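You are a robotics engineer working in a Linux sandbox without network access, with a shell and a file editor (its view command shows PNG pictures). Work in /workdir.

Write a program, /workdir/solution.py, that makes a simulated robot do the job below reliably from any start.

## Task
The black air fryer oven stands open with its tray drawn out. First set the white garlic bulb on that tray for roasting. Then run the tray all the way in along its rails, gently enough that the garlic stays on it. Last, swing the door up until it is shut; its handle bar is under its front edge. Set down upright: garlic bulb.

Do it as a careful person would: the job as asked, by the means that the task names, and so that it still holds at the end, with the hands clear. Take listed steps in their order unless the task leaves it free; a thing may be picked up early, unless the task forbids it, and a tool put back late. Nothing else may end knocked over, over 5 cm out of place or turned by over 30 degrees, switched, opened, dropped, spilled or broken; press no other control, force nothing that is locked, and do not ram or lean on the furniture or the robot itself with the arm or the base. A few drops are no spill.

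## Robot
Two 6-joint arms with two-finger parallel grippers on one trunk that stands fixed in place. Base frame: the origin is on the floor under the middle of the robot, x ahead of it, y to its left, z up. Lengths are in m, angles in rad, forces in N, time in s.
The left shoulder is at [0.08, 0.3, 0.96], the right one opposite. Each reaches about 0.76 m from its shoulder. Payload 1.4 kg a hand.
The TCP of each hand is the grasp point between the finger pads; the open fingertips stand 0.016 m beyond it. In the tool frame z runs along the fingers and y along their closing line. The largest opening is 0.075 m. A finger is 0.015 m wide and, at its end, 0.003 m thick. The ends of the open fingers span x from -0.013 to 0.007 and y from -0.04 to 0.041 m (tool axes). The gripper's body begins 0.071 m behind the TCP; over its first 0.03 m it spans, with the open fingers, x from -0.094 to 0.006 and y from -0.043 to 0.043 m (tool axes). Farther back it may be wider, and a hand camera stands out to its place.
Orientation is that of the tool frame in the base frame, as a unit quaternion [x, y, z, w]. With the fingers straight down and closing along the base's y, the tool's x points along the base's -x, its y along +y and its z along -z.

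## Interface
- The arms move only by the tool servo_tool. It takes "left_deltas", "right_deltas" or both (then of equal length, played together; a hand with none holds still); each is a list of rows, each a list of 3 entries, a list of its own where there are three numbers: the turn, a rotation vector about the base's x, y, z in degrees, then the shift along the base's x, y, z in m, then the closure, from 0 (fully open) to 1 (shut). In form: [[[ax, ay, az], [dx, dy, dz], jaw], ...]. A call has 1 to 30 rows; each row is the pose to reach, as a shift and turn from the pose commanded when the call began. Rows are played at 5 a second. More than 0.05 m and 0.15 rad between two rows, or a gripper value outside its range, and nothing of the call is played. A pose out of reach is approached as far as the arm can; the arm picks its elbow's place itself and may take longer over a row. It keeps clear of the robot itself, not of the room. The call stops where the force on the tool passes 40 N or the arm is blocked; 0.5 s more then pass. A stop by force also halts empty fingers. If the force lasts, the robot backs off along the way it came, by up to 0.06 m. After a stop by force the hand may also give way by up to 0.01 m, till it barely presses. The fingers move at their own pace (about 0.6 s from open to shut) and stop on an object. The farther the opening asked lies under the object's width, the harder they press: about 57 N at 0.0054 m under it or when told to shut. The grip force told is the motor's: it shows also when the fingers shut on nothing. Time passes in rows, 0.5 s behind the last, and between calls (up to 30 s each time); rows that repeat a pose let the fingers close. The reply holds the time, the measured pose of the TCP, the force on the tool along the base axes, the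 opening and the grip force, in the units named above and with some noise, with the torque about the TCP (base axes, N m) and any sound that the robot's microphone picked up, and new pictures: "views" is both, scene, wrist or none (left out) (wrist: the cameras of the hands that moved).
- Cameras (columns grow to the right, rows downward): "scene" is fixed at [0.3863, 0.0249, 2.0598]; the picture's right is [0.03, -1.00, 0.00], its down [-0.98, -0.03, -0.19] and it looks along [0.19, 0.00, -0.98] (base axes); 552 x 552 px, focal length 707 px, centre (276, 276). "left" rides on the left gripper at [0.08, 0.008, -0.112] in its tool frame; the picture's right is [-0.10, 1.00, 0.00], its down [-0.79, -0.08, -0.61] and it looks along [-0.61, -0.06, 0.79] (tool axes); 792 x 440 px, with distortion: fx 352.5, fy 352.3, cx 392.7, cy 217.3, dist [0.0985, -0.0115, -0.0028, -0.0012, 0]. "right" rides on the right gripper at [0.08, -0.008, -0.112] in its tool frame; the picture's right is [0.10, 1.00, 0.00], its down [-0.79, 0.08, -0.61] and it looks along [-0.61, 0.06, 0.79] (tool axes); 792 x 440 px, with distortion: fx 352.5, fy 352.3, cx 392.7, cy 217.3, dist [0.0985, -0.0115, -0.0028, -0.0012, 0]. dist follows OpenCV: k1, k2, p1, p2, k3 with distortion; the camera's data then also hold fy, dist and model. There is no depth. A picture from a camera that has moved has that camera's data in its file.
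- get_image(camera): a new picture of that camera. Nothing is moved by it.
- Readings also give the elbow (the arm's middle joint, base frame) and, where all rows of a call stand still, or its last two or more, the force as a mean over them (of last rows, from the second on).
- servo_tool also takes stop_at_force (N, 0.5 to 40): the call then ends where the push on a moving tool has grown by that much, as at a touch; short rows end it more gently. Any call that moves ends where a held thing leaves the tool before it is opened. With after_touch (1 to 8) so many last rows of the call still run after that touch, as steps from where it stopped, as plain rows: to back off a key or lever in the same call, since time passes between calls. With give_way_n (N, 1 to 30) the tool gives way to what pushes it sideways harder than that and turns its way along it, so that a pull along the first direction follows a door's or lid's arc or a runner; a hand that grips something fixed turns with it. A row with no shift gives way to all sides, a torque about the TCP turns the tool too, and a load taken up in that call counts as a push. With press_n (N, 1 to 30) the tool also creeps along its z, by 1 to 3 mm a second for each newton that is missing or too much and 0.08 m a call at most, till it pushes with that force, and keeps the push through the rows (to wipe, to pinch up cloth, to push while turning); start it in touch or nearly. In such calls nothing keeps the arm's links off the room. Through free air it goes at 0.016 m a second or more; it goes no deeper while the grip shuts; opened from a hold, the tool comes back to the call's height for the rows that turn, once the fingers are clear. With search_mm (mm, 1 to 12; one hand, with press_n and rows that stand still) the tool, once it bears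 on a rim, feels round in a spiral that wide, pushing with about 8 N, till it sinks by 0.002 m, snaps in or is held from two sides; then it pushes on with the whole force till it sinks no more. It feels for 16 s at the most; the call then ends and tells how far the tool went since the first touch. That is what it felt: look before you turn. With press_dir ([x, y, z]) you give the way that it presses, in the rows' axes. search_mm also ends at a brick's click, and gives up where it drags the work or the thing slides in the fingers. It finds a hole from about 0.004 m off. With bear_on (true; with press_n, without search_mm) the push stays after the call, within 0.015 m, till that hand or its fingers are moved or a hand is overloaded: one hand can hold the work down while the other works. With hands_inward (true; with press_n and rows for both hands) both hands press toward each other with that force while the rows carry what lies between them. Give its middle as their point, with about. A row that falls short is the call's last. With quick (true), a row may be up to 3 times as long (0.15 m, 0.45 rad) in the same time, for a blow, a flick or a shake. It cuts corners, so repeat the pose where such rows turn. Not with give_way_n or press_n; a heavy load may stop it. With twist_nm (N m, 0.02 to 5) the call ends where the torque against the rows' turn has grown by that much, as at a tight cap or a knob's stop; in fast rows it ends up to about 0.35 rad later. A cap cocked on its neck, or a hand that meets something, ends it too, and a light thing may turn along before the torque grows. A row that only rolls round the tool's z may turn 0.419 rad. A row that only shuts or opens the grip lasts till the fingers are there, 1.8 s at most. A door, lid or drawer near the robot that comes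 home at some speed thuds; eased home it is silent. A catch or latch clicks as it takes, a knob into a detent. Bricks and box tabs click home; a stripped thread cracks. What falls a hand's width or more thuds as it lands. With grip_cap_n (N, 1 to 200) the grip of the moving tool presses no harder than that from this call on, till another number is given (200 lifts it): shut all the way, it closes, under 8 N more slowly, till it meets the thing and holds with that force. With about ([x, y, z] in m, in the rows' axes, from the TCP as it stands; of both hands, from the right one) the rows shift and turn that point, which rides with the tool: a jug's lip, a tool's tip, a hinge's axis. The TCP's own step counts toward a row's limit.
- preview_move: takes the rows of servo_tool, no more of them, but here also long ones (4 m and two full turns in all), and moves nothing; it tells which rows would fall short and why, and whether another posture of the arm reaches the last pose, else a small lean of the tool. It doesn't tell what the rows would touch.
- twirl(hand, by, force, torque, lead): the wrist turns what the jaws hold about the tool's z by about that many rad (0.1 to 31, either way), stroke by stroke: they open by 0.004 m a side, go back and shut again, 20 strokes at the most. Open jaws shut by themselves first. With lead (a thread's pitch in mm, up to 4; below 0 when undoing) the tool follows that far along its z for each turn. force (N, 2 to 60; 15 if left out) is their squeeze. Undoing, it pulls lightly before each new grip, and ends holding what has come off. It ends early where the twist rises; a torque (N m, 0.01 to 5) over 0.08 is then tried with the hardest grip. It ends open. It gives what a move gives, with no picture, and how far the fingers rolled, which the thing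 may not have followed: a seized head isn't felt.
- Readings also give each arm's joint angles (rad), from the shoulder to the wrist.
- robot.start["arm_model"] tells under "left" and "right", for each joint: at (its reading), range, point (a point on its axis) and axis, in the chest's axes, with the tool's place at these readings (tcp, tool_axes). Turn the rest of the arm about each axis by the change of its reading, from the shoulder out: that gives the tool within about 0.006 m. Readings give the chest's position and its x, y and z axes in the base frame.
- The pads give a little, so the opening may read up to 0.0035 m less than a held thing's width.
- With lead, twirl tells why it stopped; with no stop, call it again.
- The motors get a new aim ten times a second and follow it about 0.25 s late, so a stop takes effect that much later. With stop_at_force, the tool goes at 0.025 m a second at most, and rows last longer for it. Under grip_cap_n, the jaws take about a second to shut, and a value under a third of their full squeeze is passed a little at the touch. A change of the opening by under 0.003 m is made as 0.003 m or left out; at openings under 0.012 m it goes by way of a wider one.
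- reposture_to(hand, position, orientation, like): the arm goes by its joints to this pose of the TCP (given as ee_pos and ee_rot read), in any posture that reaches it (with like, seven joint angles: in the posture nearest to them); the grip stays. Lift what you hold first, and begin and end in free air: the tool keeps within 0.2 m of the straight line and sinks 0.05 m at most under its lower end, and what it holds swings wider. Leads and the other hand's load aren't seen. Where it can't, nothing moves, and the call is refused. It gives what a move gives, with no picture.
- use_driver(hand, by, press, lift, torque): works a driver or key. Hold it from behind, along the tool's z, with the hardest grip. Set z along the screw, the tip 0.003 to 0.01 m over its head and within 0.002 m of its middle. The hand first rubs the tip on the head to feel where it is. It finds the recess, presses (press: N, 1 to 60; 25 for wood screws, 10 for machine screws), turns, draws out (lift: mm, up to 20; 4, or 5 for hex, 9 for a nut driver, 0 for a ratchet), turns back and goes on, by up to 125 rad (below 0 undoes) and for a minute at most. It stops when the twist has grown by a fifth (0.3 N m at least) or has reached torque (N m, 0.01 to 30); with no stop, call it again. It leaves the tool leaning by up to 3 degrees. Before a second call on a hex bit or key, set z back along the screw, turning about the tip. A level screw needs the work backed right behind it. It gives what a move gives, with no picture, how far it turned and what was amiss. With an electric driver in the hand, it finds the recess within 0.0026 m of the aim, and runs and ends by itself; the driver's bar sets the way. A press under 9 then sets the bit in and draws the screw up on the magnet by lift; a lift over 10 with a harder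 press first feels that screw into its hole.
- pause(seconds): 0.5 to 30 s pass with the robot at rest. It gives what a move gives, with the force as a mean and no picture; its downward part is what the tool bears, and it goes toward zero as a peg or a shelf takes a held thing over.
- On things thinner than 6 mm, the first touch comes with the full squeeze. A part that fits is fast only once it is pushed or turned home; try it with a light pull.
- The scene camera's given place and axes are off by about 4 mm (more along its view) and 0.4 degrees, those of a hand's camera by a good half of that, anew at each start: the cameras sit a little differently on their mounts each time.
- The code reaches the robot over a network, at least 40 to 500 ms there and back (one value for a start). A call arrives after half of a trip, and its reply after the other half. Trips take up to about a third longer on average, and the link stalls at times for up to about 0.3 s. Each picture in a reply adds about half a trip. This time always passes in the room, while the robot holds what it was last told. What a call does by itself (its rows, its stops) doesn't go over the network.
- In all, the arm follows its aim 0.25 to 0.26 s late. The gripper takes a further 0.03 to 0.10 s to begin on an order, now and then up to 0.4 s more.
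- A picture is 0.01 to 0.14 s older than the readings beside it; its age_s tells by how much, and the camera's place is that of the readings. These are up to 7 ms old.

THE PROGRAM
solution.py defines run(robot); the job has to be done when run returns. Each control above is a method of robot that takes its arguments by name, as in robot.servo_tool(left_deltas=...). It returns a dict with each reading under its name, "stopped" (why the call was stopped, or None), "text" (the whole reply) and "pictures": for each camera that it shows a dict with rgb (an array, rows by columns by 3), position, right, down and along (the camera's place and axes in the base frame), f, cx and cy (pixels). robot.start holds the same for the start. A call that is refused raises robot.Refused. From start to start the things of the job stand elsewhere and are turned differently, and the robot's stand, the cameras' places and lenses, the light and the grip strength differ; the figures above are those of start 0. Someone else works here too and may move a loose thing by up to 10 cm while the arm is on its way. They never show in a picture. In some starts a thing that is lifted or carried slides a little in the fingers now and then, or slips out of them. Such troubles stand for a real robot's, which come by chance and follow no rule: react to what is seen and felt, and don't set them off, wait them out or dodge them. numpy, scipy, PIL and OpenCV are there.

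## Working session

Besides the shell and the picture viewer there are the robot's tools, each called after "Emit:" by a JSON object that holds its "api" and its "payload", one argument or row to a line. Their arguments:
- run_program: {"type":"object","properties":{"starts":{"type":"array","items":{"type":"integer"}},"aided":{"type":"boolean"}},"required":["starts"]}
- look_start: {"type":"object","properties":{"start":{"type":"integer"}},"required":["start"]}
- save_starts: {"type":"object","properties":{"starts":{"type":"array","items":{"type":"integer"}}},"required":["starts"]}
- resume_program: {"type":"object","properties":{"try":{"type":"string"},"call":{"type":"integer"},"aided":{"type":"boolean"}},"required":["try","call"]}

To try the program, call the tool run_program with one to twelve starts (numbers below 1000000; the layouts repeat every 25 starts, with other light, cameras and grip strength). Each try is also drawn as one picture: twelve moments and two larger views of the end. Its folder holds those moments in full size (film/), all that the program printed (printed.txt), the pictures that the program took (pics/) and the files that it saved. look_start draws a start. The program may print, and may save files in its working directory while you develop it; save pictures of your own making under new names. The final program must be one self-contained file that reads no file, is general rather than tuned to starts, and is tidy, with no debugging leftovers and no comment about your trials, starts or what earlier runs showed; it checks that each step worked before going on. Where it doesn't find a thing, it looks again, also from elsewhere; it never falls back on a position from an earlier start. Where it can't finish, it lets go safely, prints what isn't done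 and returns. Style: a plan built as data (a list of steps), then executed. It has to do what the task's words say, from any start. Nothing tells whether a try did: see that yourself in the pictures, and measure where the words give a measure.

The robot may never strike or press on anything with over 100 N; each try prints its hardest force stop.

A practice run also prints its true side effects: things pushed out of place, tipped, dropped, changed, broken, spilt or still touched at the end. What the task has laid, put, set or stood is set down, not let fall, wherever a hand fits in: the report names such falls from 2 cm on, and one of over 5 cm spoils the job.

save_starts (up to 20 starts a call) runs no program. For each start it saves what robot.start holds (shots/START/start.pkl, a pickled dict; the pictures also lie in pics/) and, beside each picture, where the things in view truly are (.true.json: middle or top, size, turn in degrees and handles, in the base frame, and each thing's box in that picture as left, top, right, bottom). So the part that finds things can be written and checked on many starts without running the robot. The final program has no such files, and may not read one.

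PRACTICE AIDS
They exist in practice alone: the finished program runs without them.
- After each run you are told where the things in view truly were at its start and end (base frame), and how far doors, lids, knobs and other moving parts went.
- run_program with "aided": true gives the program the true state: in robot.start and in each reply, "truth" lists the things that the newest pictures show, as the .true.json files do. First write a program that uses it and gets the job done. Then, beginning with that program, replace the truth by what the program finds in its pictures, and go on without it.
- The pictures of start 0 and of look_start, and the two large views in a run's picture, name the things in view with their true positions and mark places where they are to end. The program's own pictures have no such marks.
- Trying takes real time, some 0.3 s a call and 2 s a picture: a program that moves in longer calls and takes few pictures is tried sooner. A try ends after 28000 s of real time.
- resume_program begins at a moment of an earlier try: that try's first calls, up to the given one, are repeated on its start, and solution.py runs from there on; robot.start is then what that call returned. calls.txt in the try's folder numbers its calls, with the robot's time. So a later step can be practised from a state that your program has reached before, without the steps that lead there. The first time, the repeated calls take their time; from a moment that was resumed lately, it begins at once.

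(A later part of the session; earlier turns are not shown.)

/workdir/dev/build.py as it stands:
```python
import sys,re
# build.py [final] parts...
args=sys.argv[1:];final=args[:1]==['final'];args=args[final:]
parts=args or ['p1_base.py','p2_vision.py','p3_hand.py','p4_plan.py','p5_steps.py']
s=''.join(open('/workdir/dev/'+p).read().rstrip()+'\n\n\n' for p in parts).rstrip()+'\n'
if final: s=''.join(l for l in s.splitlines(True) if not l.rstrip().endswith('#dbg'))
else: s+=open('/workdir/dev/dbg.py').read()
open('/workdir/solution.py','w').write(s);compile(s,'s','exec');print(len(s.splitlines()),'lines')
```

```bash
cd /workdir/dev; cat p5_steps.py; cat dbg.py; cat e9.py; cat sm.sh
```

```text
# ---------------------------------------------------------------- the job

SURE_OUTLINE, GOOD_OUTLINE, GOOD_EDGES = 0.45, 0.31, 0.4
BAR_WIDTH, STEM_WIDTH = 0.009, 0.003  # the least openings at which the fingers hold the handle bar and the garlic
FINGERTIP = 0.016 * Z

# The door's swing: its angle, the hand's yaw and pitch (degrees), and how far the
# command leads the soft wrist to bear the door's weight (m). First the hand turns
# with the bar; then it lets the bar pivot in a light grip and comes level.
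DOOR_LIFT = [(79, 0, 26, 0.04), (73, 0, 32, 0.045), (65, 0, 39, 0.045), (57, 0, 46, 0.045), (52, 0, 50, 0.045)]
DOOR_CLOSE = [(54, 0, 35, 0.025), (54, 0, 20, 0.025), (54, -3, 8, 0.03), (46, -6, 6, 0.05), (38, -9, 4, 0.045),
              (30, -12, 2, 0.035), (22, -15, 0, 0.025), (14, -15, 0, 0.015), (6, -15, 0, 0.005), (2, -15, 0, 0)]
DOOR_LOWER = [(14, -15, 0, 0.01), (30, -12, 2, 0.02), (46, -6, 6, 0.025), (58, 0, 15, 0.025), (70, 0, 22, 0.02),
              (82, 0, 25, 0)]


def require(condition, complaint):
    if not condition:
        raise Trouble(complaint)


def require_sight(hand, condition, complaint):
    """A hand that does not see what it expects may be wrong about itself."""
    if not condition:
        hand.forget()
        raise Trouble(complaint)


class Job:
    def __init__(self, robot):
        self.robot = robot  #dbg
        self.hands = self.left, self.right = Hand(robot, "left"), Hand(robot, "right")
        self.kitchen = Kitchen()
        self.maybe_tipped = False
        self.spreads = cycle((104, 88, 64))

    @property
    def oven(self):
        return self.kitchen.oven

    # ---- moving and looking

    def rest(self, hand):
        goal = Pose(np.array([0.33, 0.93 * hand.column[1], 1.03]), attitude(0, 45))
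        if np.linalg.norm(hand.position - goal.position) > 0.04:
            hand.go(*(self.kitchen.way(hand, hand.pose, goal, 0.02)[1:] if self.oven else [goal]), speed=0.2)

    def clear_hands(self):
        for hand in self.hands:
            self.rest(hand)

    def travel(self, hand, goal):
        self.rest(self.left if hand is self.right else self.right)
        note('lag', hand.name, mm(hand.lag))  #dbg
        if np.linalg.norm(hand.lag) > 0.015:
            hand.settle()
        require(hand.go(*self.kitchen.way(hand, hand.pose, goal, 0.03)[1:], speed=0.2), "the hand's way is blocked")

    def overviews(self):
        """Pictures of the counter, each with its way to find the oven: the scene camera's, then each hand's."""
        self.clear_hands()
        self.right.play([self.right.aim], views="scene")
        view = View(self.right.reply["pictures"]["scene"])
        for hand in self.hands:
            hand.hide_in(view)
        yield view, find_oven_from_above
        for hand in (self.right, self.left):
            hand.go((np.array([0.46, 0.55 * hand.column[1], 1.15]), attitude(0, 95)))
            hand.look()
            view = hand.level(self.oven or Oven(X))
            self.rest(hand)
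            yield view, find_oven_from_front

    def survey(self):
        """Find the things. Gives the picture that shows the garlic."""
        for view, find_oven in self.overviews():
            self.kitchen.oven = self.oven or find_oven(view)
            garlic = self.oven and find_garlic(view, self.oven)
            overlay(view, 'survey', door_plan_edges(self.oven) if self.oven else (), garlic); note('survey', self.oven and (mm(self.oven.origin), np.degrees(self.oven.yaw).round(1)), garlic and mm(garlic.waist), garlic and garlic.match, true_of(self.robot, 'garlic'))  #dbg
            if garlic and garlic.match > SURE_OUTLINE:
                self.kitchen.garlic, self.kitchen.berries = garlic, find_berries(view)
                return view
        raise Trouble(f"the {'garlic' if self.oven else 'oven'} is nowhere in sight")

    def view_garlic(self, hand):
        """A picture of the garlic, with the hand's turn corrected: roughly by where
        the garlic shows in it, then finely by the straight lines around it."""
        seen, guess = fit_garlic(hand.look(), self.kitchen.garlic, 0.05), copy(hand)
        note('rough', mm(seen.waist - self.kitchen.garlic.waist), seen.match)  #dbg
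        if seen.match > GOOD_OUTLINE:
            guess.place(seen.waist, self.kitchen.garlic.waist, 0.1)
        return hand.level(self.oven, guess.view())

    def inspect(self):
        """Find the garlic, and see from above and from two sides how it lies."""
        views, spread = [self.survey()], next(self.spreads)
        _, poses, hand = max(((*self.kitchen.lookouts(hand, spread), hand) for hand in self.hands),
                             key=lambda lookout: lookout[0])
        require(poses, "no hand can get a look at the garlic")
        for pose in poses:
            self.travel(hand, pose)
            views.append(self.view_garlic(hand))
        lie = fit_lie(views, self.kitchen.garlic.waist, 0.028)
        keep(views, self.kitchen.garlic.waist); [overlay(v, f'lie{i}', (), fit_garlic(v, lie._replace(waist=self.kitchen.garlic.waist), 0.028)) for i, v in enumerate(views)]; note('inspect', hand.name, [int(ypr(p.axes)[0]) for p in poses], tilt_of(lie.axis), heading(lie.axis), lie.match, true_of(self.robot, 'garlic'))  #dbg
        require_sight(hand, lie.match > GOOD_OUTLINE, "the garlic is not where it was")
        waist = self.oven.resting(views[0].eye, lie.waist)
        self.kitchen.garlic = Bulb(waist + (waist_height(tilt_of(lie.axis)) - GARLIC_WAIST) * Z, lie.axis)

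    def sight_garlic(self, hand, view, reach):
        """Correct where the hand is taken to be by the garlic's outline, if that fits best within reach."""
        garlic = self.kitchen.garlic
        seen = best_fit(fit_garlic(view, garlic, search) for search in (reach, 0.05))
        overlay(view, 'pick', (), seen); note('pick', hand.name, 'miss', mm(seen.waist - garlic.waist), seen.match, ypr(hand.axes), true_of(self.robot, 'garlic'))  #dbg
        require_sight(hand, seen.match > 0.2 + 4 * reach and np.linalg.norm(seen.waist - garlic.waist) < reach + 0.008,
                      "the garlic is not where it was")
        hand.place(seen.waist, garlic.waist, 0.03)
        note('state', np.degrees(hand.errors[:9]).round(1), mm(hand.errors[9:]))  #dbg

    def sight_oven(self, hand, edges_of, reach):
        """Correct where the hand is taken to be by some of the oven's edges."""
        hand.look()
        view = hand.level(self.oven)
        edges = edges_of(self.oven, view.eye)
        shift, match = align_edges(view, edges, (reach,) * 3, reach / 8)
        view.move(np.eye(3), view.eye, -shift); overlay(view, 'sight', edges); note('sight', 'shift', mm(shift), match)  #dbg
        require_sight(hand, match > GOOD_EDGES, "the oven's edges are not where they should be")
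        middle = np.mean([edge[:2] for edge in edges], (0, 1))
        hand.place(middle + shift, middle, 0.005)
        note('state', np.degrees(hand.errors[:9]).round(1), mm(hand.errors[9:]))  #dbg

    # ---- the garlic

    def approach(self):
        """Plan the next carry and go to its start; plan it anew once the hand's errors are known."""
        carry = self.kitchen.next_carry(self.hands, *self.hands)
        for _ in range(3):
            hand, planned = carry.hand, carry.pick_axes
            require(carry.room > HOPELESS, "the garlic is out of reach")
            note('carry', hand.name, carry.room, carry.merit, ypr(planned), mm(carry.hold), mm(self.oven.local(carry.goal.waist)), ypr(carry.put_axes), tilt_of(carry.goal.axis))  #dbg
            position = self.kitchen.garlic.waist - planned @ carry.hold + standoff(planned)
            self.travel(hand, Pose(position, planned @ turn(0.15 * Y) if carry.grip is BY_TOP else planned))
            self.sight_garlic(hand, self.view_garlic(hand), 0.028)
            carry = self.kitchen.next_carry([hand], *self.hands)
            if carry.room > BARE and np.linalg.norm(turn_vector(carry.pick_axes @ planned.T)) < 0.2:
                note('carry!', hand.name, carry.room, carry.merit, ypr(carry.pick_axes), mm(carry.hold), mm(self.oven.local(carry.goal.waist)), ypr(carry.put_axes), tilt_of(carry.goal.axis))  #dbg
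                return carry
        raise Trouble("no way to take the garlic was found")

    def pick(self, carry):
        """Close in on the garlic by sight and grip it. Gives the garlic's waist in tool axes."""
        hand, axes, waist = carry.hand, carry.pick_axes, self.kitchen.garlic.waist
        grasp = waist - axes @ carry.hold
        hand.ease(grasp + 0.45 * standoff(axes), axes, 0.009)
        self.sight_garlic(hand, hand.look(), 0.01)
        hand.ease(grasp, axes)
        note('grasp', mm((waist - hand.position) @ hand.axes))  #dbg
        hand.grip(0, carry.grip.force, rows=1)
        held = (waist - hand.position) @ hand.axes * [1, 0, 1]
        note('gripped', mm(held), hand.opening)  #dbg
        require_sight(hand, hand.holds(carry.grip.width) and hand.opening < 0.06, "the fingers missed the garlic")
        require(np.linalg.norm(held - carry.hold) < 0.011, "the fingers have no good hold of the garlic")
        return held

    def lower(self, hand, position):
        """Lower the hand toward a position, and on till the garlic in it stands firm."""
        hand.nudge(position + 0.012 * Z - hand.position, speed=0.04)
        heights = [hand.position[2]]
        for _ in range(14):
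            require(hand.holds(STEM_WIDTH), "the garlic slipped from the fingers")
            hand.nudge(-0.0035 * Z)
            heights.append(hand.position[2])
            note('down', mm(hand.position - position), mm(hand.lag), hand.opening)  #dbg
            if len(heights) > 2 and heights[-3] - heights[-1] < 0.0018 and hand.lag[2] < -0.006:
                break
        hand.nudge(hand.lag * [0, 0, -0.6])

    def set_down(self, carry, held):
        """Carry the garlic to its goal; take it back if it slides in the fingers or the way is barred twice."""
        hand, start = carry.hand, carry.hand.pose
        end = goal = Pose(carry.goal.waist - carry.put_axes @ held, carry.put_axes)
        here = Pose(start.position + 0.025 * Z, start.axes)
        for stops in range(4):
            above = Pose(end.position + 0.025 * Z, end.axes)
            arrived = hand.go(here, *self.kitchen.way(hand, here, above, 0.028, held), above, speed=0.12)
            require(hand.holds(STEM_WIDTH), "the garlic slipped from the fingers")
            if arrived:
                break
            here, end = hand.pose, goal if stops == 0 and hand.holds(carry.grip.width) else start
        self.lower(hand, end.position)
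        require(end is goal and hand.holds(carry.grip.width), "the garlic did not get to its place")

    def move_garlic(self):
        """One carry: onto the tray, or to where it can be taken better."""
        if self.maybe_tipped:
            self.inspect()
        else:
            self.survey()
        self.maybe_tipped = True
        carry = self.approach()
        hand = carry.hand
        try:
            held = self.pick(carry)
            if carry.grip is BY_TOP:
                hand.nudge(carry.goal.waist - self.kitchen.garlic.waist, speed=0.03)
                note('dragged', mm(hand.position + hand.axes @ held - carry.goal.waist), hand.opening, ypr(hand.axes))  #dbg
            else:
                self.set_down(carry, held)
        finally:
            if hand.closure:
                hand.grip(FULL_OPENING)
            hand.go((hand.position + 0.7 * standoff(hand.axes), hand.axes), speed=0.08)
        self.kitchen.garlic, self.maybe_tipped = carry.goal, carry.grip is BY_TOP or tilt_of(carry.goal.axis) > 12

    def garlic_on_tray(self):
        def on_tray():
            return self.oven.floor_at(self.kitchen.garlic.waist) > COUNTER_Z + TRAY_BOTTOM

        if on_tray():
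            self.maybe_tipped = True
            self.inspect()
        return on_tray() and tilt_of(self.kitchen.garlic.axis) < 20

    # ---- the tray

    def run_tray_in(self):
        """Push the tray by its front rim with the fingertips, slowly, till it stops."""
        hand, oven, y, inward = self.left, self.oven, 0.06, self.oven.axes @ X

        def tip_at(x, z, yaw, pitch):
            axes = attitude(yaw, pitch, -90)
            return Pose(oven.world([x, y, z]) - axes @ FINGERTIP, axes)

        def tip_x():
            return oven.local(hand.position + hand.axes @ FINGERTIP)[0]

        self.travel(hand, Pose(oven.world([-0.333, 0, 0.106]), attitude(-10, 30)))
        self.sight_oven(hand, front_edges, 0.03)
        hand.grip(0.008, rows=1)
        try:
            hand.go(tip_at(-0.285, 0.105, -10, 22), tip_at(TRAY_FRONT - 0.037, 0.094, -10, 22))
            if oven.tray_in == 0:
                self.sight_oven(hand, tray_front_edges, 0.008)
            hand.ease(*tip_at(TRAY_FRONT - 0.012, 0.085, -10, 22), 0.002)
            hand.go(tip_at(TRAY_FRONT + TRAY_TRAVEL - 0.012, 0.085, -12, 12), speed=0.05)
            stalls = 0
            for _ in range(20):
                before = tip_x()
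                hand.nudge(0.003 * inward)
                stalls = stalls + 1 if tip_x() - before < 0.001 else 0
                note('push', tip_x(), mm(hand.lag))  #dbg
                if stalls >= 2 and hand.lag @ inward > 0.008:
                    break
            oven.tray_in = min(tip_x() - TRAY_FRONT, TRAY_TRAVEL)
        finally:
            hand.go(tip_at(min(tip_x(), -0.085), 0.105, -10, 15), tip_at(-0.3, 0.105, -10, 15))
            hand.grip(FULL_OPENING, rows=1)
        require(stalls >= 2 and oven.tray_in > TRAY_TRAVEL - 0.014, "the tray did not reach its stop")
        oven.tray_in = TRAY_TRAVEL

    def garlic_inside(self):
        """Whether the garlic has gone in with the tray and stands on it, seen from up to three places."""
        hand, oven = self.left, self.oven
        places = [oven.on_tray(back, y, TRAY_FLOOR + GARLIC_WAIST) for back, y in grid([0.06, 0.16], span(0.12, 0.04))]
        for yaw in (0, -15, 15):
            self.travel(hand, Pose(oven.on_tray(0.06, 0, 0.17) - 0.28 * attitude(yaw, 0)[:, 2], attitude(yaw, 38)))
            hand.look()
            view = hand.level(oven)
            seen = best_fit(fit_garlic(view, Bulb(place), 0.025) for place in places)
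            overlay(view, 'inside', (), seen); note('inside', mm(seen.waist - self.kitchen.garlic.waist - 0.17 * X), seen.match, true_of(self.robot, 'garlic'), true_of(self.robot, 'tray'))  #dbg
            if seen.match > GOOD_OUTLINE:
                return True
        return False

    # ---- the door

    def take_bar(self, y):
        """Slide the lower finger along the counter under the handle bar, and grip. Gives the bar in tool axes."""
        hand, oven = self.left, self.oven
        axes, opening, inward = attitude(0, 25, -90), 0.021, oven.axes @ X
        lower_tip = FINGERTIP - np.sign(axes[2, 1]) * (opening / 2 + 0.003) * Y
        hand.grip(opening, rows=1)
        hand.ease(oven.world([-0.268, y, 0.006]) - axes @ lower_tip, axes)
        hand.nudge(-0.014 * Z, speed=0.03)
        bar, short = oven.on_door(BAR_ALONG, y, BAR_OUT), np.inf
        for _ in range(6):
            before, short = short, (bar - hand.position - hand.axes @ lower_tip) @ inward + 0.004
            note('in', mm(oven.local(hand.position + hand.axes @ lower_tip)), mm(hand.lag))  #dbg
            if short < (0.004 if before - short < 0.0012 else 0.0015) or hand.lag @ inward > 0.005:
                break
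            hand.nudge((short - 0.004 if short > 0.012 else min(short, 0.003)) * inward, speed=0.03)
        hand.nudge(0.008 * inward + (0.016 - hand.lag[2]) * Z, speed=0.03)
        note('in', mm(oven.local(hand.position + hand.axes @ lower_tip)), mm(hand.lag))  #dbg
        for force in (15, 60):
            hand.grip(0, force, rows=1)
        depth = (bar - hand.position) @ inward / (hand.axes[:, 2] @ inward)
        note('bar', mm(depth), hand.opening, mm(oven.local(hand.position)))  #dbg
        require(hand.holds(BAR_WIDTH) and hand.opening < 0.017 and depth < 0.011, "the fingers missed the handle bar")
        return depth * Z

    def shut_door(self):
        """Swing the door up by its bar and press it home. If it won't go, let it down again gently."""
        hand, oven, y, inward = self.left, self.oven, -0.005, self.oven.axes @ X

        def swing(rows):
            poses = []
            for angle, yaw, pitch, lead in rows:
                position = oven.on_door(BAR_ALONG, y, BAR_OUT, np.radians(angle)) - attitude(yaw, pitch, -90) @ bar
                up = 0.45 * Z - 0.55 * attitude(yaw, pitch)[:, 0]
                poses.append((position + lead * up, attitude(yaw, pitch - 131 * lead, -90)))
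            done = hand.go(*poses, speed=0.07)
            note('swing', done, door_angle(), hand.opening, mm(hand.lag))  #dbg
            return done and hand.holds(BAR_WIDTH)

        def door_angle():
            x, _, z = oven.local(hand.position + hand.axes @ bar)
            return np.degrees(np.arctan2(-x, z - HINGE_Z) - np.arctan2(BAR_OUT, BAR_ALONG))

        self.travel(hand, Pose(oven.world([-0.3, y, 0.07]), attitude(0, 25, -90)))
        self.sight_oven(hand, front_edges, 0.012)
        try:
            bar = self.take_bar(y)
            raised = swing(DOOR_LIFT) and door_angle() < 62
            hand.grip(0, 10, rows=1)
            if not (raised and swing(DOOR_CLOSE) and door_angle() < 8):
                if hand.holds(BAR_WIDTH):
                    swing([row for row in DOOR_LOWER if row[0] >= min(door_angle(), 82)])
                raise Trouble("the door did not swing shut")
            caught = False
            for _ in range(10):
                hand.nudge(0.003 * inward)
                note('push', door_angle(), mm(hand.lag))  #dbg
                if caught or hand.lag @ inward > 0.012:
                    break
                caught = "click" in hand.reply["text"]
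        finally:
            hand.grip(FULL_OPENING if hand.position[2] > COUNTER_Z + 0.1 else 0.03)
            hand.nudge(-0.07 * hand.axes[:, 2])
            hand.grip(FULL_OPENING, rows=1)

    def door_is_shut(self):
        """Whether the handle bar, let go of, is where a shut door has it."""
        self.left.look()
        view, shut = self.left.level(self.oven), replace(self.oven, door=0.0)
        shift, match = align_edges(view, handle_edges(shut, view.eye), (0.02,) * 3, 0.0025)
        note('door', mm(shift), match, true_of(self.robot, 'door'))  #dbg
        if match > GOOD_EDGES and np.linalg.norm(shift) < 0.012:
            self.kitchen.oven = shut
        return self.oven is shut

    def hands_are_clear(self):
        return all(self.kitchen.clearance(hand.position + hand_shape(hand.opening) @ hand.axes.T).min() > 0.02
                   for hand in self.hands)


Step = namedtuple("Step", "goal action check tries")
PLAN = [Step("set the garlic upright on the tray", Job.move_garlic, Job.garlic_on_tray, 24),
        Step("run the tray all the way in", Job.run_tray_in, Job.garlic_inside, 2),
        Step("swing the door shut", Job.shut_door, Job.door_is_shut, 3),
        Step("take the hands clear", Job.clear_hands, Job.hands_are_clear, 2)]


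def carry_out(robot, job, step):
    """Do a step, again if need be, till its check says that it has worked."""
    for _ in range(step.tries):
        try:
            step.action(job)
            if step.check(job):
                return True
        except (Trouble, robot.Refused) as trouble:
            print(f"Trying to {step.goal}: {trouble}.")
            note('TROUBLE', trouble)  #dbg
    return False


def run(robot):
    job = Job(robot)
    for index, step in enumerate(PLAN):
        if not carry_out(robot, job, step):
            carry_out(robot, job, PLAN[-1])
            print("Not done:", "; ".join(step.goal for step in PLAN[index:-1] or [step]))
            return
    print("Done.")

# ---- development only
import pickle as _pickle
np.set_printoptions(precision=4, suppress=True, linewidth=200)
_LOG = []
_TXT = open("notes.txt", "w")
def note(*a):
    print(f"[{len(_LOG)-1}]", *[(x.round(4) if isinstance(x, np.ndarray) else round(float(x), 3) if isinstance(x, float) else x) for x in a], file=_TXT, flush=True)
def mm(v):
    return (np.asarray(v) * 1000).round(1)
def ypr(R):
    return Rotation.from_matrix(R @ np.array([-Z, Y, X])).as_euler("ZYX", degrees=True).round(1)
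def overlay(view, name, edges=(), bulb=None):
    im = (255 * (view.rgb / 255) ** .8).astype("uint8").copy()
    for a, b, _ in edges:
        cv2.polylines(im, [(view.project(np.linspace(a, b, 8)) * 16).astype(np.int32)], False, (0, 255, 0), 1, cv2.LINE_AA, 4)
    if bulb is not None:
        for q in garlic_outline(view, bulb.waist, bulb.axis)[0]:
            cv2.circle(im, tuple((q * 16).astype(int).tolist()), 12, (0, 255, 0), -1, cv2.LINE_AA, 4)
    if im.shape[1] > 600:
        im = im[::-1, ::-1]
    cv2.imwrite(f"ov_{len(_LOG)-1:03d}_{name}.jpg", im[..., ::-1])
def keep(views, waist):
    _pickle.dump(([dict(v.__dict__, rgb=v.rgb.astype("uint8"), grey=None, free=v.free > .5) for v in views], waist), open(f"lie_{len(_LOG)-1:03d}.pkl", "wb"))
class Spy:
    def __init__(self, robot):
        self._r = robot; self.Refused = robot.Refused; self.start = robot.start; _LOG.append(("start", {}, robot.start)); self.truth = robot.start.get("truth")
    def __getattr__(self, name):
        def call(**kw):
            r = getattr(self._r, name)(**kw)
            if "heard" in r["text"]: print("  HEARD", [l for l in r["text"].split("\n") if "heard" in l], file=_TXT)
            _LOG.append((name, kw, r))
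            if r.get("truth"): self.truth = r["truth"]
            for h in ("left", "right"):
                if h + "_deltas" in kw:
                    extra = [l for l in r["text"].split("\n") if not l.startswith(("left", "right", "chest", "time", "truth", "stop"))]
                    rows = kw[h + "_deltas"]
                    print(f"    c{len(_LOG)-1} {h[0]} t{r['time']} n{len(rows)} d{mm(rows[-1][1])} j{rows[-1][2]:.2f} -> {mm(r[h+'_ee_pos'])} F{r[h+'_wrist_force']} w{r[h+'_gripper_width']} g{r[h+'_grip_force']} {(r['stopped'] or '')[:90]} {str(extra)[:300] if extra else ''}", file=_TXT, flush=True)
            return r
        return call
def true_of(robot, name):
    if name == "garlic":
        return [(t["centre"], t["tilt"]) for t in robot.truth or () if t["name"] == "garlic bulb"]
    return [t["now"] for t in robot.truth or () if t["name"] == "air fryer oven " + name and "now" in t]
_run = run
def run(robot):
    try:
        spy = Spy(robot)
        if robot.start["time"] > 0:
            note("resumed", list(robot.start), list(robot.start["pictures"]))
            spy.start = dict(robot.start, pictures={n: robot.get_image(camera=n)["pictures"][n] for n in ("left", "right")})
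        _run(spy)
    finally:
        _pickle.dump(_LOG, open("log.pkl", "wb"))
# experiment: the garlic is let go of over the door / tilted on the tray once, to try the recovery
_set_down = Job.set_down
def set_down(self, carry, held):
    on_tray = carry.goal.waist[2] > COUNTER_Z + 0.08
    if hasattr(self, 'spoilt') or not on_tray:
        return _set_down(self, carry, held)
    self.spoilt = True
    hand = carry.hand
    mode = MODES[int(abs(self.robot.start['left_ee_pos'][0]) * 1e4) % len(MODES)]
    where, roll = mode
    axes = carry.put_axes @ turn(np.radians(roll) * Z)
    goal = Pose(self.oven.world(where) - axes @ held, axes)
    here = Pose(hand.position + 0.025 * Z, hand.axes)
    hand.go(*self.kitchen.way(hand, here, goal, 0.02, held), goal, speed=0.12)
    note('DROP', mode)
    raise Trouble('experiment')
Job.set_down = set_down
for d in ../runs/$1_*; do echo "== $(basename $d) $(grep -E 'SWING|SETTLE|TROUBLE|inspect|inside|door' $d/notes.txt | grep -v '^    c' | sed -E 's/ \[\]//g; s/^\[([0-9]+)\] /\1:/; s/inspect (left|right) \[.*\] /insp /; s/the garlic //; s/TROUBLE/!!/' | cut -c1-60 | tr '\n' '|')"; done
```

```bash
cd /workdir/dev; python3 build.py
```

```text
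1410 lines
```

Emit:
{"api": "run_program", "payload": {
  "starts": [70,71,72,73,74,75,76,77,78,79,80,81]
}}

```text
start 70: the program ran to its end; ended at 201 s after 91 calls; force stops 0; side effects: none; picture: runs/033_start70/film.png
truly, at the start (base frame, m): garlic bulb middle [0.535, -0.118, 0.943], turned -112.0 degrees; air fryer oven tray top [0.745, 0.17, 0.993], turned -90.0 degrees; air fryer oven tray middle [0.745, 0.17, 0.993], slid to 0.17 (shut 0.0, open 0.17); air fryer oven door middle [0.642, 0.17, 0.948], turned to 81.8 degrees (shut 0.0, open 88.0); hulled strawberry middle [0.674, -0.28, 0.932], turned -180.0 degrees; fruit tartlet middle [0.53, 0.4, 0.933]; snack tray middle [0.585, 0.43, 0.925], turned -176.0 degrees; fruit tartlet middle [0.63, 0.351, 0.932]; fruit tartlet middle [0.6, 0.43, 0.933]; fruit tartlet middle [0.55, 0.5, 0.933]; can drawer middle [0.744, -0.11, 0.746], slid to 0.0 (shut 0.0, open 0.432); fruit tartlet middle [0.63, 0.51, 0.933]
truly, at the end (base frame, m): air fryer oven door middle [0.769, 0.17, 1.066], turned to 0.0 degrees (shut 0.0, open 88.0); fruit tartlet middle [0.53, 0.4, 0.933]; snack tray middle [0.585, 0.43, 0.925], turned -176.0 degrees; fruit tartlet middle [0.63, 0.35, 0.933]; fruit tartlet middle [0.6, 0.43, 0.933]; fruit tartlet middle [0.55, 0.5, 0.933]; hulled strawberry middle [0.674, -0.28, 0.932], turned -180.0 degrees; fruit tartlet middle [0.63, 0.51, 0.933]
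truly, parts that move: air fryer oven tray slides from 0 (shut) to 170 (open) mm: 170 at the start, -0 to 170 on the way, 0 at the end; air fryer oven door turns from 0 (shut) to 88 (open) degrees: 81.8 at the start, -0 to 81.9 on the way, 0 at the end; can drawer slides from 0 (shut) to 432 (open) mm: 0 at the start, 0 to 0 on the way, 0 at the end; air fryer oven dial turns from 0 (shut) to 270 (open) degrees: 0 at the start, 0 to 0 on the way, 0 at the end; utensil top drawer slides from 0 (shut) to 432 (open) mm: 0 at the start, 0 to 0 on the way, 0 at the end
Done.

start 71: the program ran to its end; ended at 227 s after 115 calls; force stops 0; side effects: none; picture: runs/033_start71/film.png
truly, at the start (base frame, m): garlic bulb middle [0.564, -0.195, 0.943], turned -170.0 degrees; air fryer oven tray top [0.745, 0.07, 0.993], turned -90.0 degrees; air fryer oven tray middle [0.745, 0.07, 0.993], slid to 0.17 (shut 0.0, open 0.17); air fryer oven door middle [0.642, 0.07, 0.948], turned to 81.8 degrees (shut 0.0, open 88.0); fruit tartlet middle [0.53, 0.3, 0.933]; fruit tartlet middle [0.55, 0.4, 0.933]; hulled strawberry middle [0.625, -0.44, 0.932], turned -180.0 degrees; snack tray middle [0.585, 0.33, 0.925], turned -176.0 degrees; fruit tartlet middle [0.6, 0.33, 0.933]; fruit tartlet middle [0.63, 0.251, 0.932]; fruit tartlet middle [0.63, 0.41, 0.933]; can drawer middle [0.744, -0.21, 0.746], slid to 0.0 (shut 0.0, open 0.432)
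truly, at the end (base frame, m): air fryer oven door middle [0.769, 0.07, 1.066], turned to 0.0 degrees (shut 0.0, open 88.0); fruit tartlet middle [0.53, 0.3, 0.933]; fruit tartlet middle [0.55, 0.4, 0.933]; snack tray middle [0.585, 0.33, 0.925], turned -176.0 degrees; fruit tartlet middle [0.6, 0.33, 0.933]; fruit tartlet middle [0.63, 0.25, 0.933]; fruit tartlet middle [0.63, 0.41, 0.933]; hulled strawberry middle [0.625, -0.44, 0.932], turned -180.0 degrees
truly, parts that move: air fryer oven tray slides from 0 (shut) to 170 (open) mm: 170 at the start, -0 to 170 on the way, 0 at the end; air fryer oven door turns from 0 (shut) to 88 (open) degrees: 81.8 at the start, -0 to 81.9 on the way, 0 at the end; can drawer slides from 0 (shut) to 432 (open) mm: 0 at the start, 0 to 0 on the way, 0 at the end; air fryer oven dial turns from 0 (shut) to 270 (open) degrees: 0 at the start, 0 to 0 on the way, 0 at the end; utensil top drawer slides from 0 (shut) to 432 (open) mm: 0 at the start, 0 to 0 on the way, 0 at the end
Done.

start 72: the program ran to its end; ended at 222 s after 117 calls; force stops 0; side effects: none; picture: runs/033_start72/film.png
truly, at the start (base frame, m): garlic bulb middle [0.707, -0.277, 0.943], turned -102.0 degrees; air fryer oven tray top [0.745, 0.17, 0.993], turned -90.0 degrees; air fryer oven tray middle [0.745, 0.17, 0.993], slid to 0.17 (shut 0.0, open 0.17); air fryer oven door middle [0.642, 0.17, 0.948], turned to 81.8 degrees (shut 0.0, open 88.0); hulled strawberry middle [0.625, -0.315, 0.932], turned -180.0 degrees; fruit tartlet middle [0.53, 0.4, 0.933]; snack tray middle [0.585, 0.43, 0.925], turned -176.0 degrees; fruit tartlet middle [0.6, 0.43, 0.933]; fruit tartlet middle [0.63, 0.351, 0.932]; can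 drawer middle [0.744, -0.11, 0.746], slid to 0.0 (shut 0.0, open 0.432)
truly, at the end (base frame, m): air fryer oven door middle [0.769, 0.17, 1.066], turned to 0.0 degrees (shut 0.0, open 88.0); fruit tartlet middle [0.53, 0.4, 0.933]; snack tray middle [0.585, 0.43, 0.925], turned -176.0 degrees; hulled strawberry middle [0.625, -0.315, 0.932], turned -180.0 degrees; fruit tartlet middle [0.6, 0.43, 0.933]; fruit tartlet middle [0.63, 0.35, 0.933]
truly, parts that move: air fryer oven tray slides from 0 (shut) to 170 (open) mm: 170 at the start, -0 to 170 on the way, 0.4 at the end; air fryer oven door turns from 0 (shut) to 88 (open) degrees: 81.8 at the start, -0 to 81.9 on the way, 0 at the end; can drawer slides from 0 (shut) to 432 (open) mm: 0 at the start, 0 to 0 on the way, 0 at the end; air fryer oven dial turns from 0 (shut) to 270 (open) degrees: 0 at the start, 0 to 0 on the way, 0 at the end; utensil top drawer slides from 0 (shut) to 432 (open) mm: 0 at the start, 0 to 0 on the way, 0 at the end
Done.

start 73: the program ran to its end; ended at 300 s after 151 calls; force stops 0; side effects: none; picture: runs/033_start73/film.png
truly, at the start (base frame, m): garlic bulb middle [0.715, -0.194, 0.943], turned -52.0 degrees; air fryer oven tray top [0.745, 0.17, 0.993], turned -90.0 degrees; air fryer oven tray middle [0.745, 0.17, 0.993], slid to 0.17 (shut 0.0, open 0.17); air fryer oven door middle [0.642, 0.17, 0.948], turned to 81.8 degrees (shut 0.0, open 88.0); fruit tartlet middle [0.53, 0.4, 0.933]; snack tray middle [0.585, 0.43, 0.925], turned -176.0 degrees; hulled strawberry middle [0.703, -0.28, 0.932], turned 180.0 degrees; fruit tartlet middle [0.55, 0.5, 0.933]; fruit tartlet middle [0.6, 0.43, 0.933]; fruit tartlet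 middle [0.63, 0.351, 0.932]; fruit tartlet middle [0.63, 0.51, 0.933]; can drawer middle [0.744, -0.11, 0.746], slid to 0.0 (shut 0.0, open 0.432)
truly, at the end (base frame, m): air fryer oven door middle [0.769, 0.17, 1.066], turned to 0.0 degrees (shut 0.0, open 88.0); fruit tartlet middle [0.53, 0.4, 0.933]; snack tray middle [0.585, 0.43, 0.925], turned -176.0 degrees; fruit tartlet middle [0.63, 0.35, 0.933]; fruit tartlet middle [0.6, 0.43, 0.933]; fruit tartlet middle [0.55, 0.5, 0.933]; hulled strawberry middle [0.703, -0.28, 0.932], turned 180.0 degrees; fruit tartlet middle [0.63, 0.51, 0.933]
truly, parts that move: air fryer oven tray slides from 0 (shut) to 170 (open) mm: 170 at the start, -0 to 170 on the way, 0 at the end; air fryer oven door turns from 0 (shut) to 88 (open) degrees: 81.8 at the start, -0 to 81.9 on the way, 0 at the end; can drawer slides from 0 (shut) to 432 (open) mm: 0 at the start, 0 to 0 on the way, 0 at the end; air fryer oven dial turns from 0 (shut) to 270 (open) degrees: 0 at the start, 0 to 0 on the way, 0 at the end; utensil top drawer slides from 0 (shut) to 432 (open) mm: 0 at the start, 0 to 0 on the way, 0 at the end
Trying to set the garlic upright on the tray: the garlic is not where it was.
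Trying to set the garlic upright on the tray: the garlic slipped from the fingers.
Done.

start 74: the program ran to its end; ended at 213 s after 119 calls; force stops 0; side effects: none; picture: runs/033_start74/film.png
truly, at the start (base frame, m): garlic bulb middle [0.652, -0.199, 0.943], turned 157.0 degrees; air fryer oven tray top [0.745, 0.12, 0.993], turned -90.0 degrees; air fryer oven tray middle [0.745, 0.12, 0.993], slid to 0.17 (shut 0.0, open 0.17); air fryer oven door middle [0.642, 0.12, 0.948], turned to 81.8 degrees (shut 0.0, open 88.0); hulled strawberry middle [0.575, -0.33, 0.932], turned -180.0 degrees; fruit tartlet middle [0.53, 0.35, 0.933]; fruit tartlet middle [0.55, 0.45, 0.933]; snack tray middle [0.585, 0.38, 0.925], turned -176.0 degrees; fruit tartlet middle [0.6, 0.38, 0.933]; fruit tartlet middle [0.63, 0.301, 0.932]; fruit tartlet middle [0.63, 0.46, 0.933]; can drawer middle [0.744, -0.16, 0.746], slid to 0.0 (shut 0.0, open 0.432)
truly, at the end (base frame, m): air fryer oven door middle [0.769, 0.12, 1.066], turned to 0.0 degrees (shut 0.0, open 88.0); fruit tartlet middle [0.53, 0.35, 0.933]; hulled strawberry middle [0.575, -0.33, 0.932], turned -180.0 degrees; snack tray middle [0.585, 0.38, 0.925], turned -176.0 degrees; fruit tartlet middle [0.55, 0.45, 0.933]; fruit tartlet middle [0.6, 0.38, 0.933]; fruit tartlet middle [0.63, 0.3, 0.933]; fruit tartlet middle [0.63, 0.46, 0.933]
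truly, parts that move: air fryer oven tray slides from 0 (shut) to 170 (open) mm: 170 at the start, -0 to 170 on the way, 0 at the end; air fryer oven door turns from 0 (shut) to 88 (open) degrees: 81.8 at the start, -0 to 81.9 on the way, 0 at the end; can drawer slides from 0 (shut) to 432 (open) mm: 0 at the start, 0 to 0 on the way, 0 at the end; air fryer oven dial turns from 0 (shut) to 270 (open) degrees: 0 at the start, 0 to 0 on the way, 0 at the end; utensil top drawer slides from 0 (shut) to 432 (open) mm: 0 at the start, 0 to 0 on the way, 0 at the end
Done.

start 75: the program ran to its end; ended at 217 s after 113 calls; force stops 0; side effects: none; picture: runs/033_start75/film.png
truly, at the start (base frame, m): garlic bulb middle [0.638, -0.131, 0.943], turned 160.0 degrees; air fryer oven tray top [0.745, 0.17, 0.993], turned -90.0 degrees; air fryer oven tray middle [0.745, 0.17, 0.993], slid to 0.17 (shut 0.0, open 0.17); air fryer oven door middle [0.642, 0.17, 0.948], turned to 81.8 degrees (shut 0.0, open 88.0); fruit tartlet middle [0.53, 0.4, 0.933]; hulled strawberry middle [0.625, -0.208, 0.932], turned -180.0 degrees; snack tray middle [0.585, 0.43, 0.925], turned -176.0 degrees; fruit tartlet middle [0.55, 0.5, 0.933]; fruit tartlet middle [0.6, 0.43, 0.933]; fruit tartlet middle [0.63, 0.351, 0.932]; fruit tartlet middle [0.63, 0.51, 0.933]; can drawer middle [0.744, -0.11, 0.746], slid to 0.0 (shut 0.0, open 0.432)
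truly, at the end (base frame, m): air fryer oven door middle [0.769, 0.17, 1.066], turned to 0.0 degrees (shut 0.0, open 88.0); fruit tartlet middle [0.53, 0.4, 0.933]; snack tray middle [0.585, 0.43, 0.925], turned -176.0 degrees; hulled strawberry middle [0.625, -0.208, 0.932], turned -180.0 degrees; fruit tartlet middle [0.63, 0.35, 0.933]; fruit tartlet middle [0.6, 0.43, 0.933]; fruit tartlet middle [0.55, 0.5, 0.933]; fruit tartlet middle [0.63, 0.51, 0.933]
truly, parts that move: air fryer oven tray slides from 0 (shut) to 170 (open) mm: 170 at the start, -0 to 170 on the way, 0 at the end; air fryer oven door turns from 0 (shut) to 88 (open) degrees: 81.8 at the start, -0 to 81.9 on the way, 0 at the end; can drawer slides from 0 (shut) to 432 (open) mm: 0 at the start, 0 to 0 on the way, 0 at the end; air fryer oven dial turns from 0 (shut) to 270 (open) degrees: 0 at the start, 0 to 0 on the way, 0 at the end; utensil top drawer slides from 0 (shut) to 432 (open) mm: 0 at the start, 0 to 0 on the way, 0 at the end
Done.

start 76: the program ran to its end; ended at 253 s after 133 calls; force stops 0; side effects: none; picture: runs/033_start76/film.png
truly, at the start (base frame, m): garlic bulb middle [0.649, -0.245, 0.943], turned 6.0 degrees; air fryer oven tray top [0.745, 0.17, 0.993], turned -90.0 degrees; air fryer oven tray middle [0.745, 0.17, 0.993], slid to 0.17 (shut 0.0, open 0.17); air fryer oven door middle [0.642, 0.17, 0.948], turned to 81.8 degrees (shut 0.0, open 88.0); hulled strawberry middle [0.552, -0.28, 0.932], turned -180.0 degrees; fruit tartlet middle [0.53, 0.4, 0.933]; snack tray middle [0.585, 0.43, 0.925], turned -176.0 degrees; fruit tartlet middle [0.55, 0.5, 0.933]; fruit tartlet middle [0.6, 0.43, 0.933]; fruit tartlet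 middle [0.63, 0.351, 0.932]; fruit tartlet middle [0.63, 0.51, 0.933]; can drawer middle [0.744, -0.11, 0.746], slid to 0.0 (shut 0.0, open 0.432)
truly, at the end (base frame, m): air fryer oven door middle [0.769, 0.17, 1.066], turned to 0.0 degrees (shut 0.0, open 88.0); hulled strawberry middle [0.552, -0.28, 0.932], turned -180.0 degrees; fruit tartlet middle [0.53, 0.4, 0.933]; snack tray middle [0.585, 0.43, 0.925], turned -176.0 degrees; fruit tartlet middle [0.63, 0.35, 0.933]; fruit tartlet middle [0.6, 0.43, 0.933]; fruit tartlet middle [0.55, 0.5, 0.933]; fruit tartlet middle [0.63, 0.51, 0.933]
truly, parts that move: air fryer oven tray slides from 0 (shut) to 170 (open) mm: 170 at the start, -0 to 170 on the way, 0 at the end; air fryer oven door turns from 0 (shut) to 88 (open) degrees: 81.8 at the start, -0 to 81.9 on the way, 0 at the end; can drawer slides from 0 (shut) to 432 (open) mm: 0 at the start, 0 to 0 on the way, 0 at the end; air fryer oven dial turns from 0 (shut) to 270 (open) degrees: 0 at the start, 0 to 0 on the way, 0 at the end; utensil top drawer slides from 0 (shut) to 432 (open) mm: 0 at the start, 0 to 0 on the way, 0 at the end
Trying to set the garlic upright on the tray: the garlic is not where it was.
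Done.

start 77: the program ran to its end; ended at 237 s after 115 calls; force stops 0; side effects: none; picture: runs/033_start77/film.png
truly, at the start (base frame, m): garlic bulb middle [0.594, -0.178, 0.943], turned 79.0 degrees; air fryer oven tray top [0.745, 0.12, 0.993], turned -90.0 degrees; air fryer oven tray middle [0.745, 0.12, 0.993], slid to 0.17 (shut 0.0, open 0.17); air fryer oven door middle [0.642, 0.12, 0.948], turned to 81.8 degrees (shut 0.0, open 88.0); fruit tartlet middle [0.53, 0.35, 0.933]; fruit tartlet middle [0.55, 0.45, 0.933]; snack tray middle [0.585, 0.38, 0.925], turned -176.0 degrees; fruit tartlet middle [0.6, 0.38, 0.933]; fruit tartlet middle [0.63, 0.301, 0.932]; hulled strawberry middle [0.74, -0.33, 0.932], turned -180.0 degrees; fruit tartlet middle [0.63, 0.46, 0.933]; can drawer middle [0.744, -0.16, 0.746], slid to 0.0 (shut 0.0, open 0.432)
truly, at the end (base frame, m): air fryer oven door middle [0.769, 0.12, 1.066], turned to 0.0 degrees (shut 0.0, open 88.0); fruit tartlet middle [0.53, 0.35, 0.933]; snack tray middle [0.585, 0.38, 0.925], turned -176.0 degrees; fruit tartlet middle [0.55, 0.45, 0.933]; fruit tartlet middle [0.6, 0.38, 0.933]; fruit tartlet middle [0.63, 0.3, 0.933]; fruit tartlet middle [0.63, 0.46, 0.933]; hulled strawberry middle [0.74, -0.33, 0.932], turned -180.0 degrees
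truly, parts that move: air fryer oven tray slides from 0 (shut) to 170 (open) mm: 170 at the start, -0 to 170 on the way, 0 at the end; air fryer oven door turns from 0 (shut) to 88 (open) degrees: 81.8 at the start, -0 to 81.9 on the way, 0 at the end; can drawer slides from 0 (shut) to 432 (open) mm: 0 at the start, 0 to 0 on the way, 0 at the end; air fryer oven dial turns from 0 (shut) to 270 (open) degrees: 0 at the start, 0 to 0 on the way, 0 at the end; utensil top drawer slides from 0 (shut) to 432 (open) mm: 0 at the start, 0 to 0 on the way, 0 at the end
Done.

start 78: the program ran to its end; ended at 213 s after 116 calls; force stops 0; side effects: none; picture: runs/033_start78/film.png
truly, at the start (base frame, m): garlic bulb middle [0.654, -0.121, 0.943], turned -79.0 degrees; air fryer oven tray top [0.745, 0.12, 0.993], turned -90.0 degrees; air fryer oven tray middle [0.745, 0.12, 0.993], slid to 0.17 (shut 0.0, open 0.17); air fryer oven door middle [0.642, 0.12, 0.948], turned to 81.8 degrees (shut 0.0, open 88.0); fruit tartlet middle [0.53, 0.35, 0.933]; fruit tartlet middle [0.55, 0.45, 0.933]; snack tray middle [0.585, 0.38, 0.925], turned -176.0 degrees; fruit tartlet middle [0.6, 0.38, 0.933]; fruit tartlet middle [0.63, 0.301, 0.932]; hulled strawberry middle [0.728, -0.33, 0.932], turned -180.0 degrees; fruit tartlet middle [0.63, 0.46, 0.933]; can drawer middle [0.744, -0.16, 0.746], slid to 0.0 (shut 0.0, open 0.432)
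truly, at the end (base frame, m): air fryer oven door middle [0.769, 0.12, 1.066], turned to 0.0 degrees (shut 0.0, open 88.0); fruit tartlet middle [0.53, 0.35, 0.933]; snack tray middle [0.585, 0.38, 0.925], turned -176.0 degrees; fruit tartlet middle [0.55, 0.45, 0.933]; fruit tartlet middle [0.6, 0.38, 0.933]; fruit tartlet middle [0.63, 0.3, 0.933]; fruit tartlet middle [0.63, 0.46, 0.933]; hulled strawberry middle [0.728, -0.33, 0.932], turned -180.0 degrees
truly, parts that move: air fryer oven tray slides from 0 (shut) to 170 (open) mm: 170 at the start, -0 to 170 on the way, 0 at the end; air fryer oven door turns from 0 (shut) to 88 (open) degrees: 81.8 at the start, 0 to 81.9 on the way, 0 at the end; can drawer slides from 0 (shut) to 432 (open) mm: 0 at the start, 0 to 0 on the way, 0 at the end; air fryer oven dial turns from 0 (shut) to 270 (open) degrees: 0 at the start, 0 to 0 on the way, 0 at the end; utensil top drawer slides from 0 (shut) to 432 (open) mm: 0 at the start, 0 to 0 on the way, 0 at the end
Done.

start 79: the program ran to its end; ended at 409 s after 177 calls; force stops 0; side effects: none; picture: runs/033_start79/film.png
truly, at the start (base frame, m): garlic bulb middle [0.578, -0.167, 0.943], turned 118.0 degrees; air fryer oven tray top [0.745, 0.17, 0.993], turned -90.0 degrees; air fryer oven tray middle [0.745, 0.17, 0.993], slid to 0.17 (shut 0.0, open 0.17); air fryer oven door middle [0.642, 0.17, 0.948], turned to 81.8 degrees (shut 0.0, open 88.0); fruit tartlet middle [0.53, 0.4, 0.933]; snack tray middle [0.585, 0.43, 0.925], turned -176.0 degrees; hulled strawberry middle [0.708, -0.28, 0.932], turned -180.0 degrees; fruit tartlet middle [0.55, 0.5, 0.933]; fruit tartlet middle [0.6, 0.43, 0.933]; fruit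 tartlet middle [0.63, 0.351, 0.932]; fruit tartlet middle [0.63, 0.51, 0.933]; can drawer middle [0.744, -0.11, 0.746], slid to 0.0 (shut 0.0, open 0.432)
truly, at the end (base frame, m): air fryer oven door middle [0.769, 0.17, 1.066], turned to 0.0 degrees (shut 0.0, open 88.0); fruit tartlet middle [0.53, 0.4, 0.933]; snack tray middle [0.585, 0.43, 0.925], turned -176.0 degrees; fruit tartlet middle [0.63, 0.35, 0.933]; fruit tartlet middle [0.6, 0.43, 0.933]; fruit tartlet middle [0.55, 0.5, 0.933]; hulled strawberry middle [0.708, -0.28, 0.932], turned -180.0 degrees; fruit tartlet middle [0.63, 0.51, 0.933]
truly, parts that move: air fryer oven tray slides from 0 (shut) to 170 (open) mm: 170 at the start, -0 to 170 on the way, 0 at the end; air fryer oven door turns from 0 (shut) to 88 (open) degrees: 81.8 at the start, -0 to 81.9 on the way, 0 at the end; can drawer slides from 0 (shut) to 432 (open) mm: 0 at the start, 0 to 0 on the way, 0 at the end; air fryer oven dial turns from 0 (shut) to 270 (open) degrees: 0 at the start, 0 to 0 on the way, 0 at the end; utensil top drawer slides from 0 (shut) to 432 (open) mm: 0 at the start, 0 to 0 on the way, 0 at the end
Trying to set the garlic upright on the tray: the garlic slipped from the fingers.
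Trying to set the garlic upright on the tray: the garlic is not where it was.
Trying to set the garlic upright on the tray: the garlic slipped from the fingers.
Done.

start 80: the program ran to its end; ended at 641 s after 306 calls; force stops 0; side effects: none; picture: runs/033_start80/film.png
truly, at the start (base frame, m): garlic bulb middle [0.69, -0.201, 0.943], turned 157.0 degrees; air fryer oven tray top [0.745, 0.17, 0.993], turned -90.0 degrees; air fryer oven tray middle [0.745, 0.17, 0.993], slid to 0.17 (shut 0.0, open 0.17); air fryer oven door middle [0.642, 0.17, 0.948], turned to 81.8 degrees (shut 0.0, open 88.0); hulled strawberry middle [0.625, -0.319, 0.932], turned -180.0 degrees; fruit tartlet middle [0.53, 0.4, 0.933]; snack tray middle [0.585, 0.43, 0.925], turned -176.0 degrees; fruit tartlet middle [0.6, 0.43, 0.933]; fruit tartlet middle [0.63, 0.351, 0.932]; can drawer middle [0.744, -0.11, 0.746], slid to 0.0 (shut 0.0, open 0.432)
truly, at the end (base frame, m): air fryer oven door middle [0.769, 0.17, 1.066], turned to 0.0 degrees (shut 0.0, open 88.0); fruit tartlet middle [0.53, 0.4, 0.933]; hulled strawberry middle [0.625, -0.319, 0.932], turned -180.0 degrees; snack tray middle [0.585, 0.43, 0.925], turned -176.0 degrees; fruit tartlet middle [0.63, 0.35, 0.933]; fruit tartlet middle [0.6, 0.43, 0.933]
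truly, parts that move: air fryer oven tray slides from 0 (shut) to 170 (open) mm: 170 at the start, -0 to 170 on the way, 0 at the end; air fryer oven door turns from 0 (shut) to 88 (open) degrees: 81.8 at the start, -0 to 81.9 on the way, 0 at the end; can drawer slides from 0 (shut) to 432 (open) mm: 0 at the start, 0 to 0 on the way, 0 at the end; air fryer oven dial turns from 0 (shut) to 270 (open) degrees: 0 at the start, 0 to 0 on the way, 0 at the end; utensil top drawer slides from 0 (shut) to 432 (open) mm: 0 at the start, 0 to 0 on the way, 0 at the end
Trying to set the garlic upright on the tray: the garlic slipped from the fingers.
Trying to set the garlic upright on the tray: the garlic slipped from the fingers.
Done.

start 81: the program ran to its end; ended at 270 s after 134 calls; force stops 0; side effects: none; picture: runs/033_start81/film.png
truly, at the start (base frame, m): garlic bulb middle [0.703, -0.177, 0.943], turned 38.0 degrees; air fryer oven tray top [0.745, 0.12, 0.993], turned -90.0 degrees; air fryer oven tray middle [0.745, 0.12, 0.993], slid to 0.17 (shut 0.0, open 0.17); air fryer oven door middle [0.642, 0.12, 0.948], turned to 81.8 degrees (shut 0.0, open 88.0); fruit tartlet middle [0.53, 0.35, 0.933]; fruit tartlet middle [0.55, 0.45, 0.933]; snack tray middle [0.585, 0.38, 0.925], turned -176.0 degrees; fruit tartlet middle [0.6, 0.38, 0.933]; fruit tartlet middle [0.63, 0.301, 0.932]; hulled strawberry middle [0.742, -0.33, 0.932], turned -180.0 degrees; fruit tartlet middle [0.63, 0.46, 0.933]; can drawer middle [0.744, -0.16, 0.746], slid to 0.0 (shut 0.0, open 0.432)
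truly, at the end (base frame, m): air fryer oven door middle [0.769, 0.12, 1.066], turned to 0.0 degrees (shut 0.0, open 88.0); fruit tartlet middle [0.53, 0.35, 0.933]; snack tray middle [0.585, 0.38, 0.925], turned -176.0 degrees; fruit tartlet middle [0.55, 0.45, 0.933]; fruit tartlet middle [0.6, 0.38, 0.933]; fruit tartlet middle [0.63, 0.3, 0.933]; fruit tartlet middle [0.63, 0.46, 0.933]; hulled strawberry middle [0.742, -0.33, 0.932], turned -180.0 degrees
truly, parts that move: air fryer oven tray slides from 0 (shut) to 170 (open) mm: 170 at the start, -0 to 170 on the way, 0 at the end; air fryer oven door turns from 0 (shut) to 88 (open) degrees: 81.8 at the start, 0 to 81.9 on the way, 0 at the end; can drawer slides from 0 (shut) to 432 (open) mm: 0 at the start, 0 to 0 on the way, 0 at the end; air fryer oven dial turns from 0 (shut) to 270 (open) degrees: 0 at the start, 0 to 0 on the way, 0 at the end; utensil top drawer slides from 0 (shut) to 432 (open) mm: 0 at the start, 0 to 0 on the way, 0 at the end
Trying to set the garlic upright on the tray: the garlic is not where it was.
Done.
```

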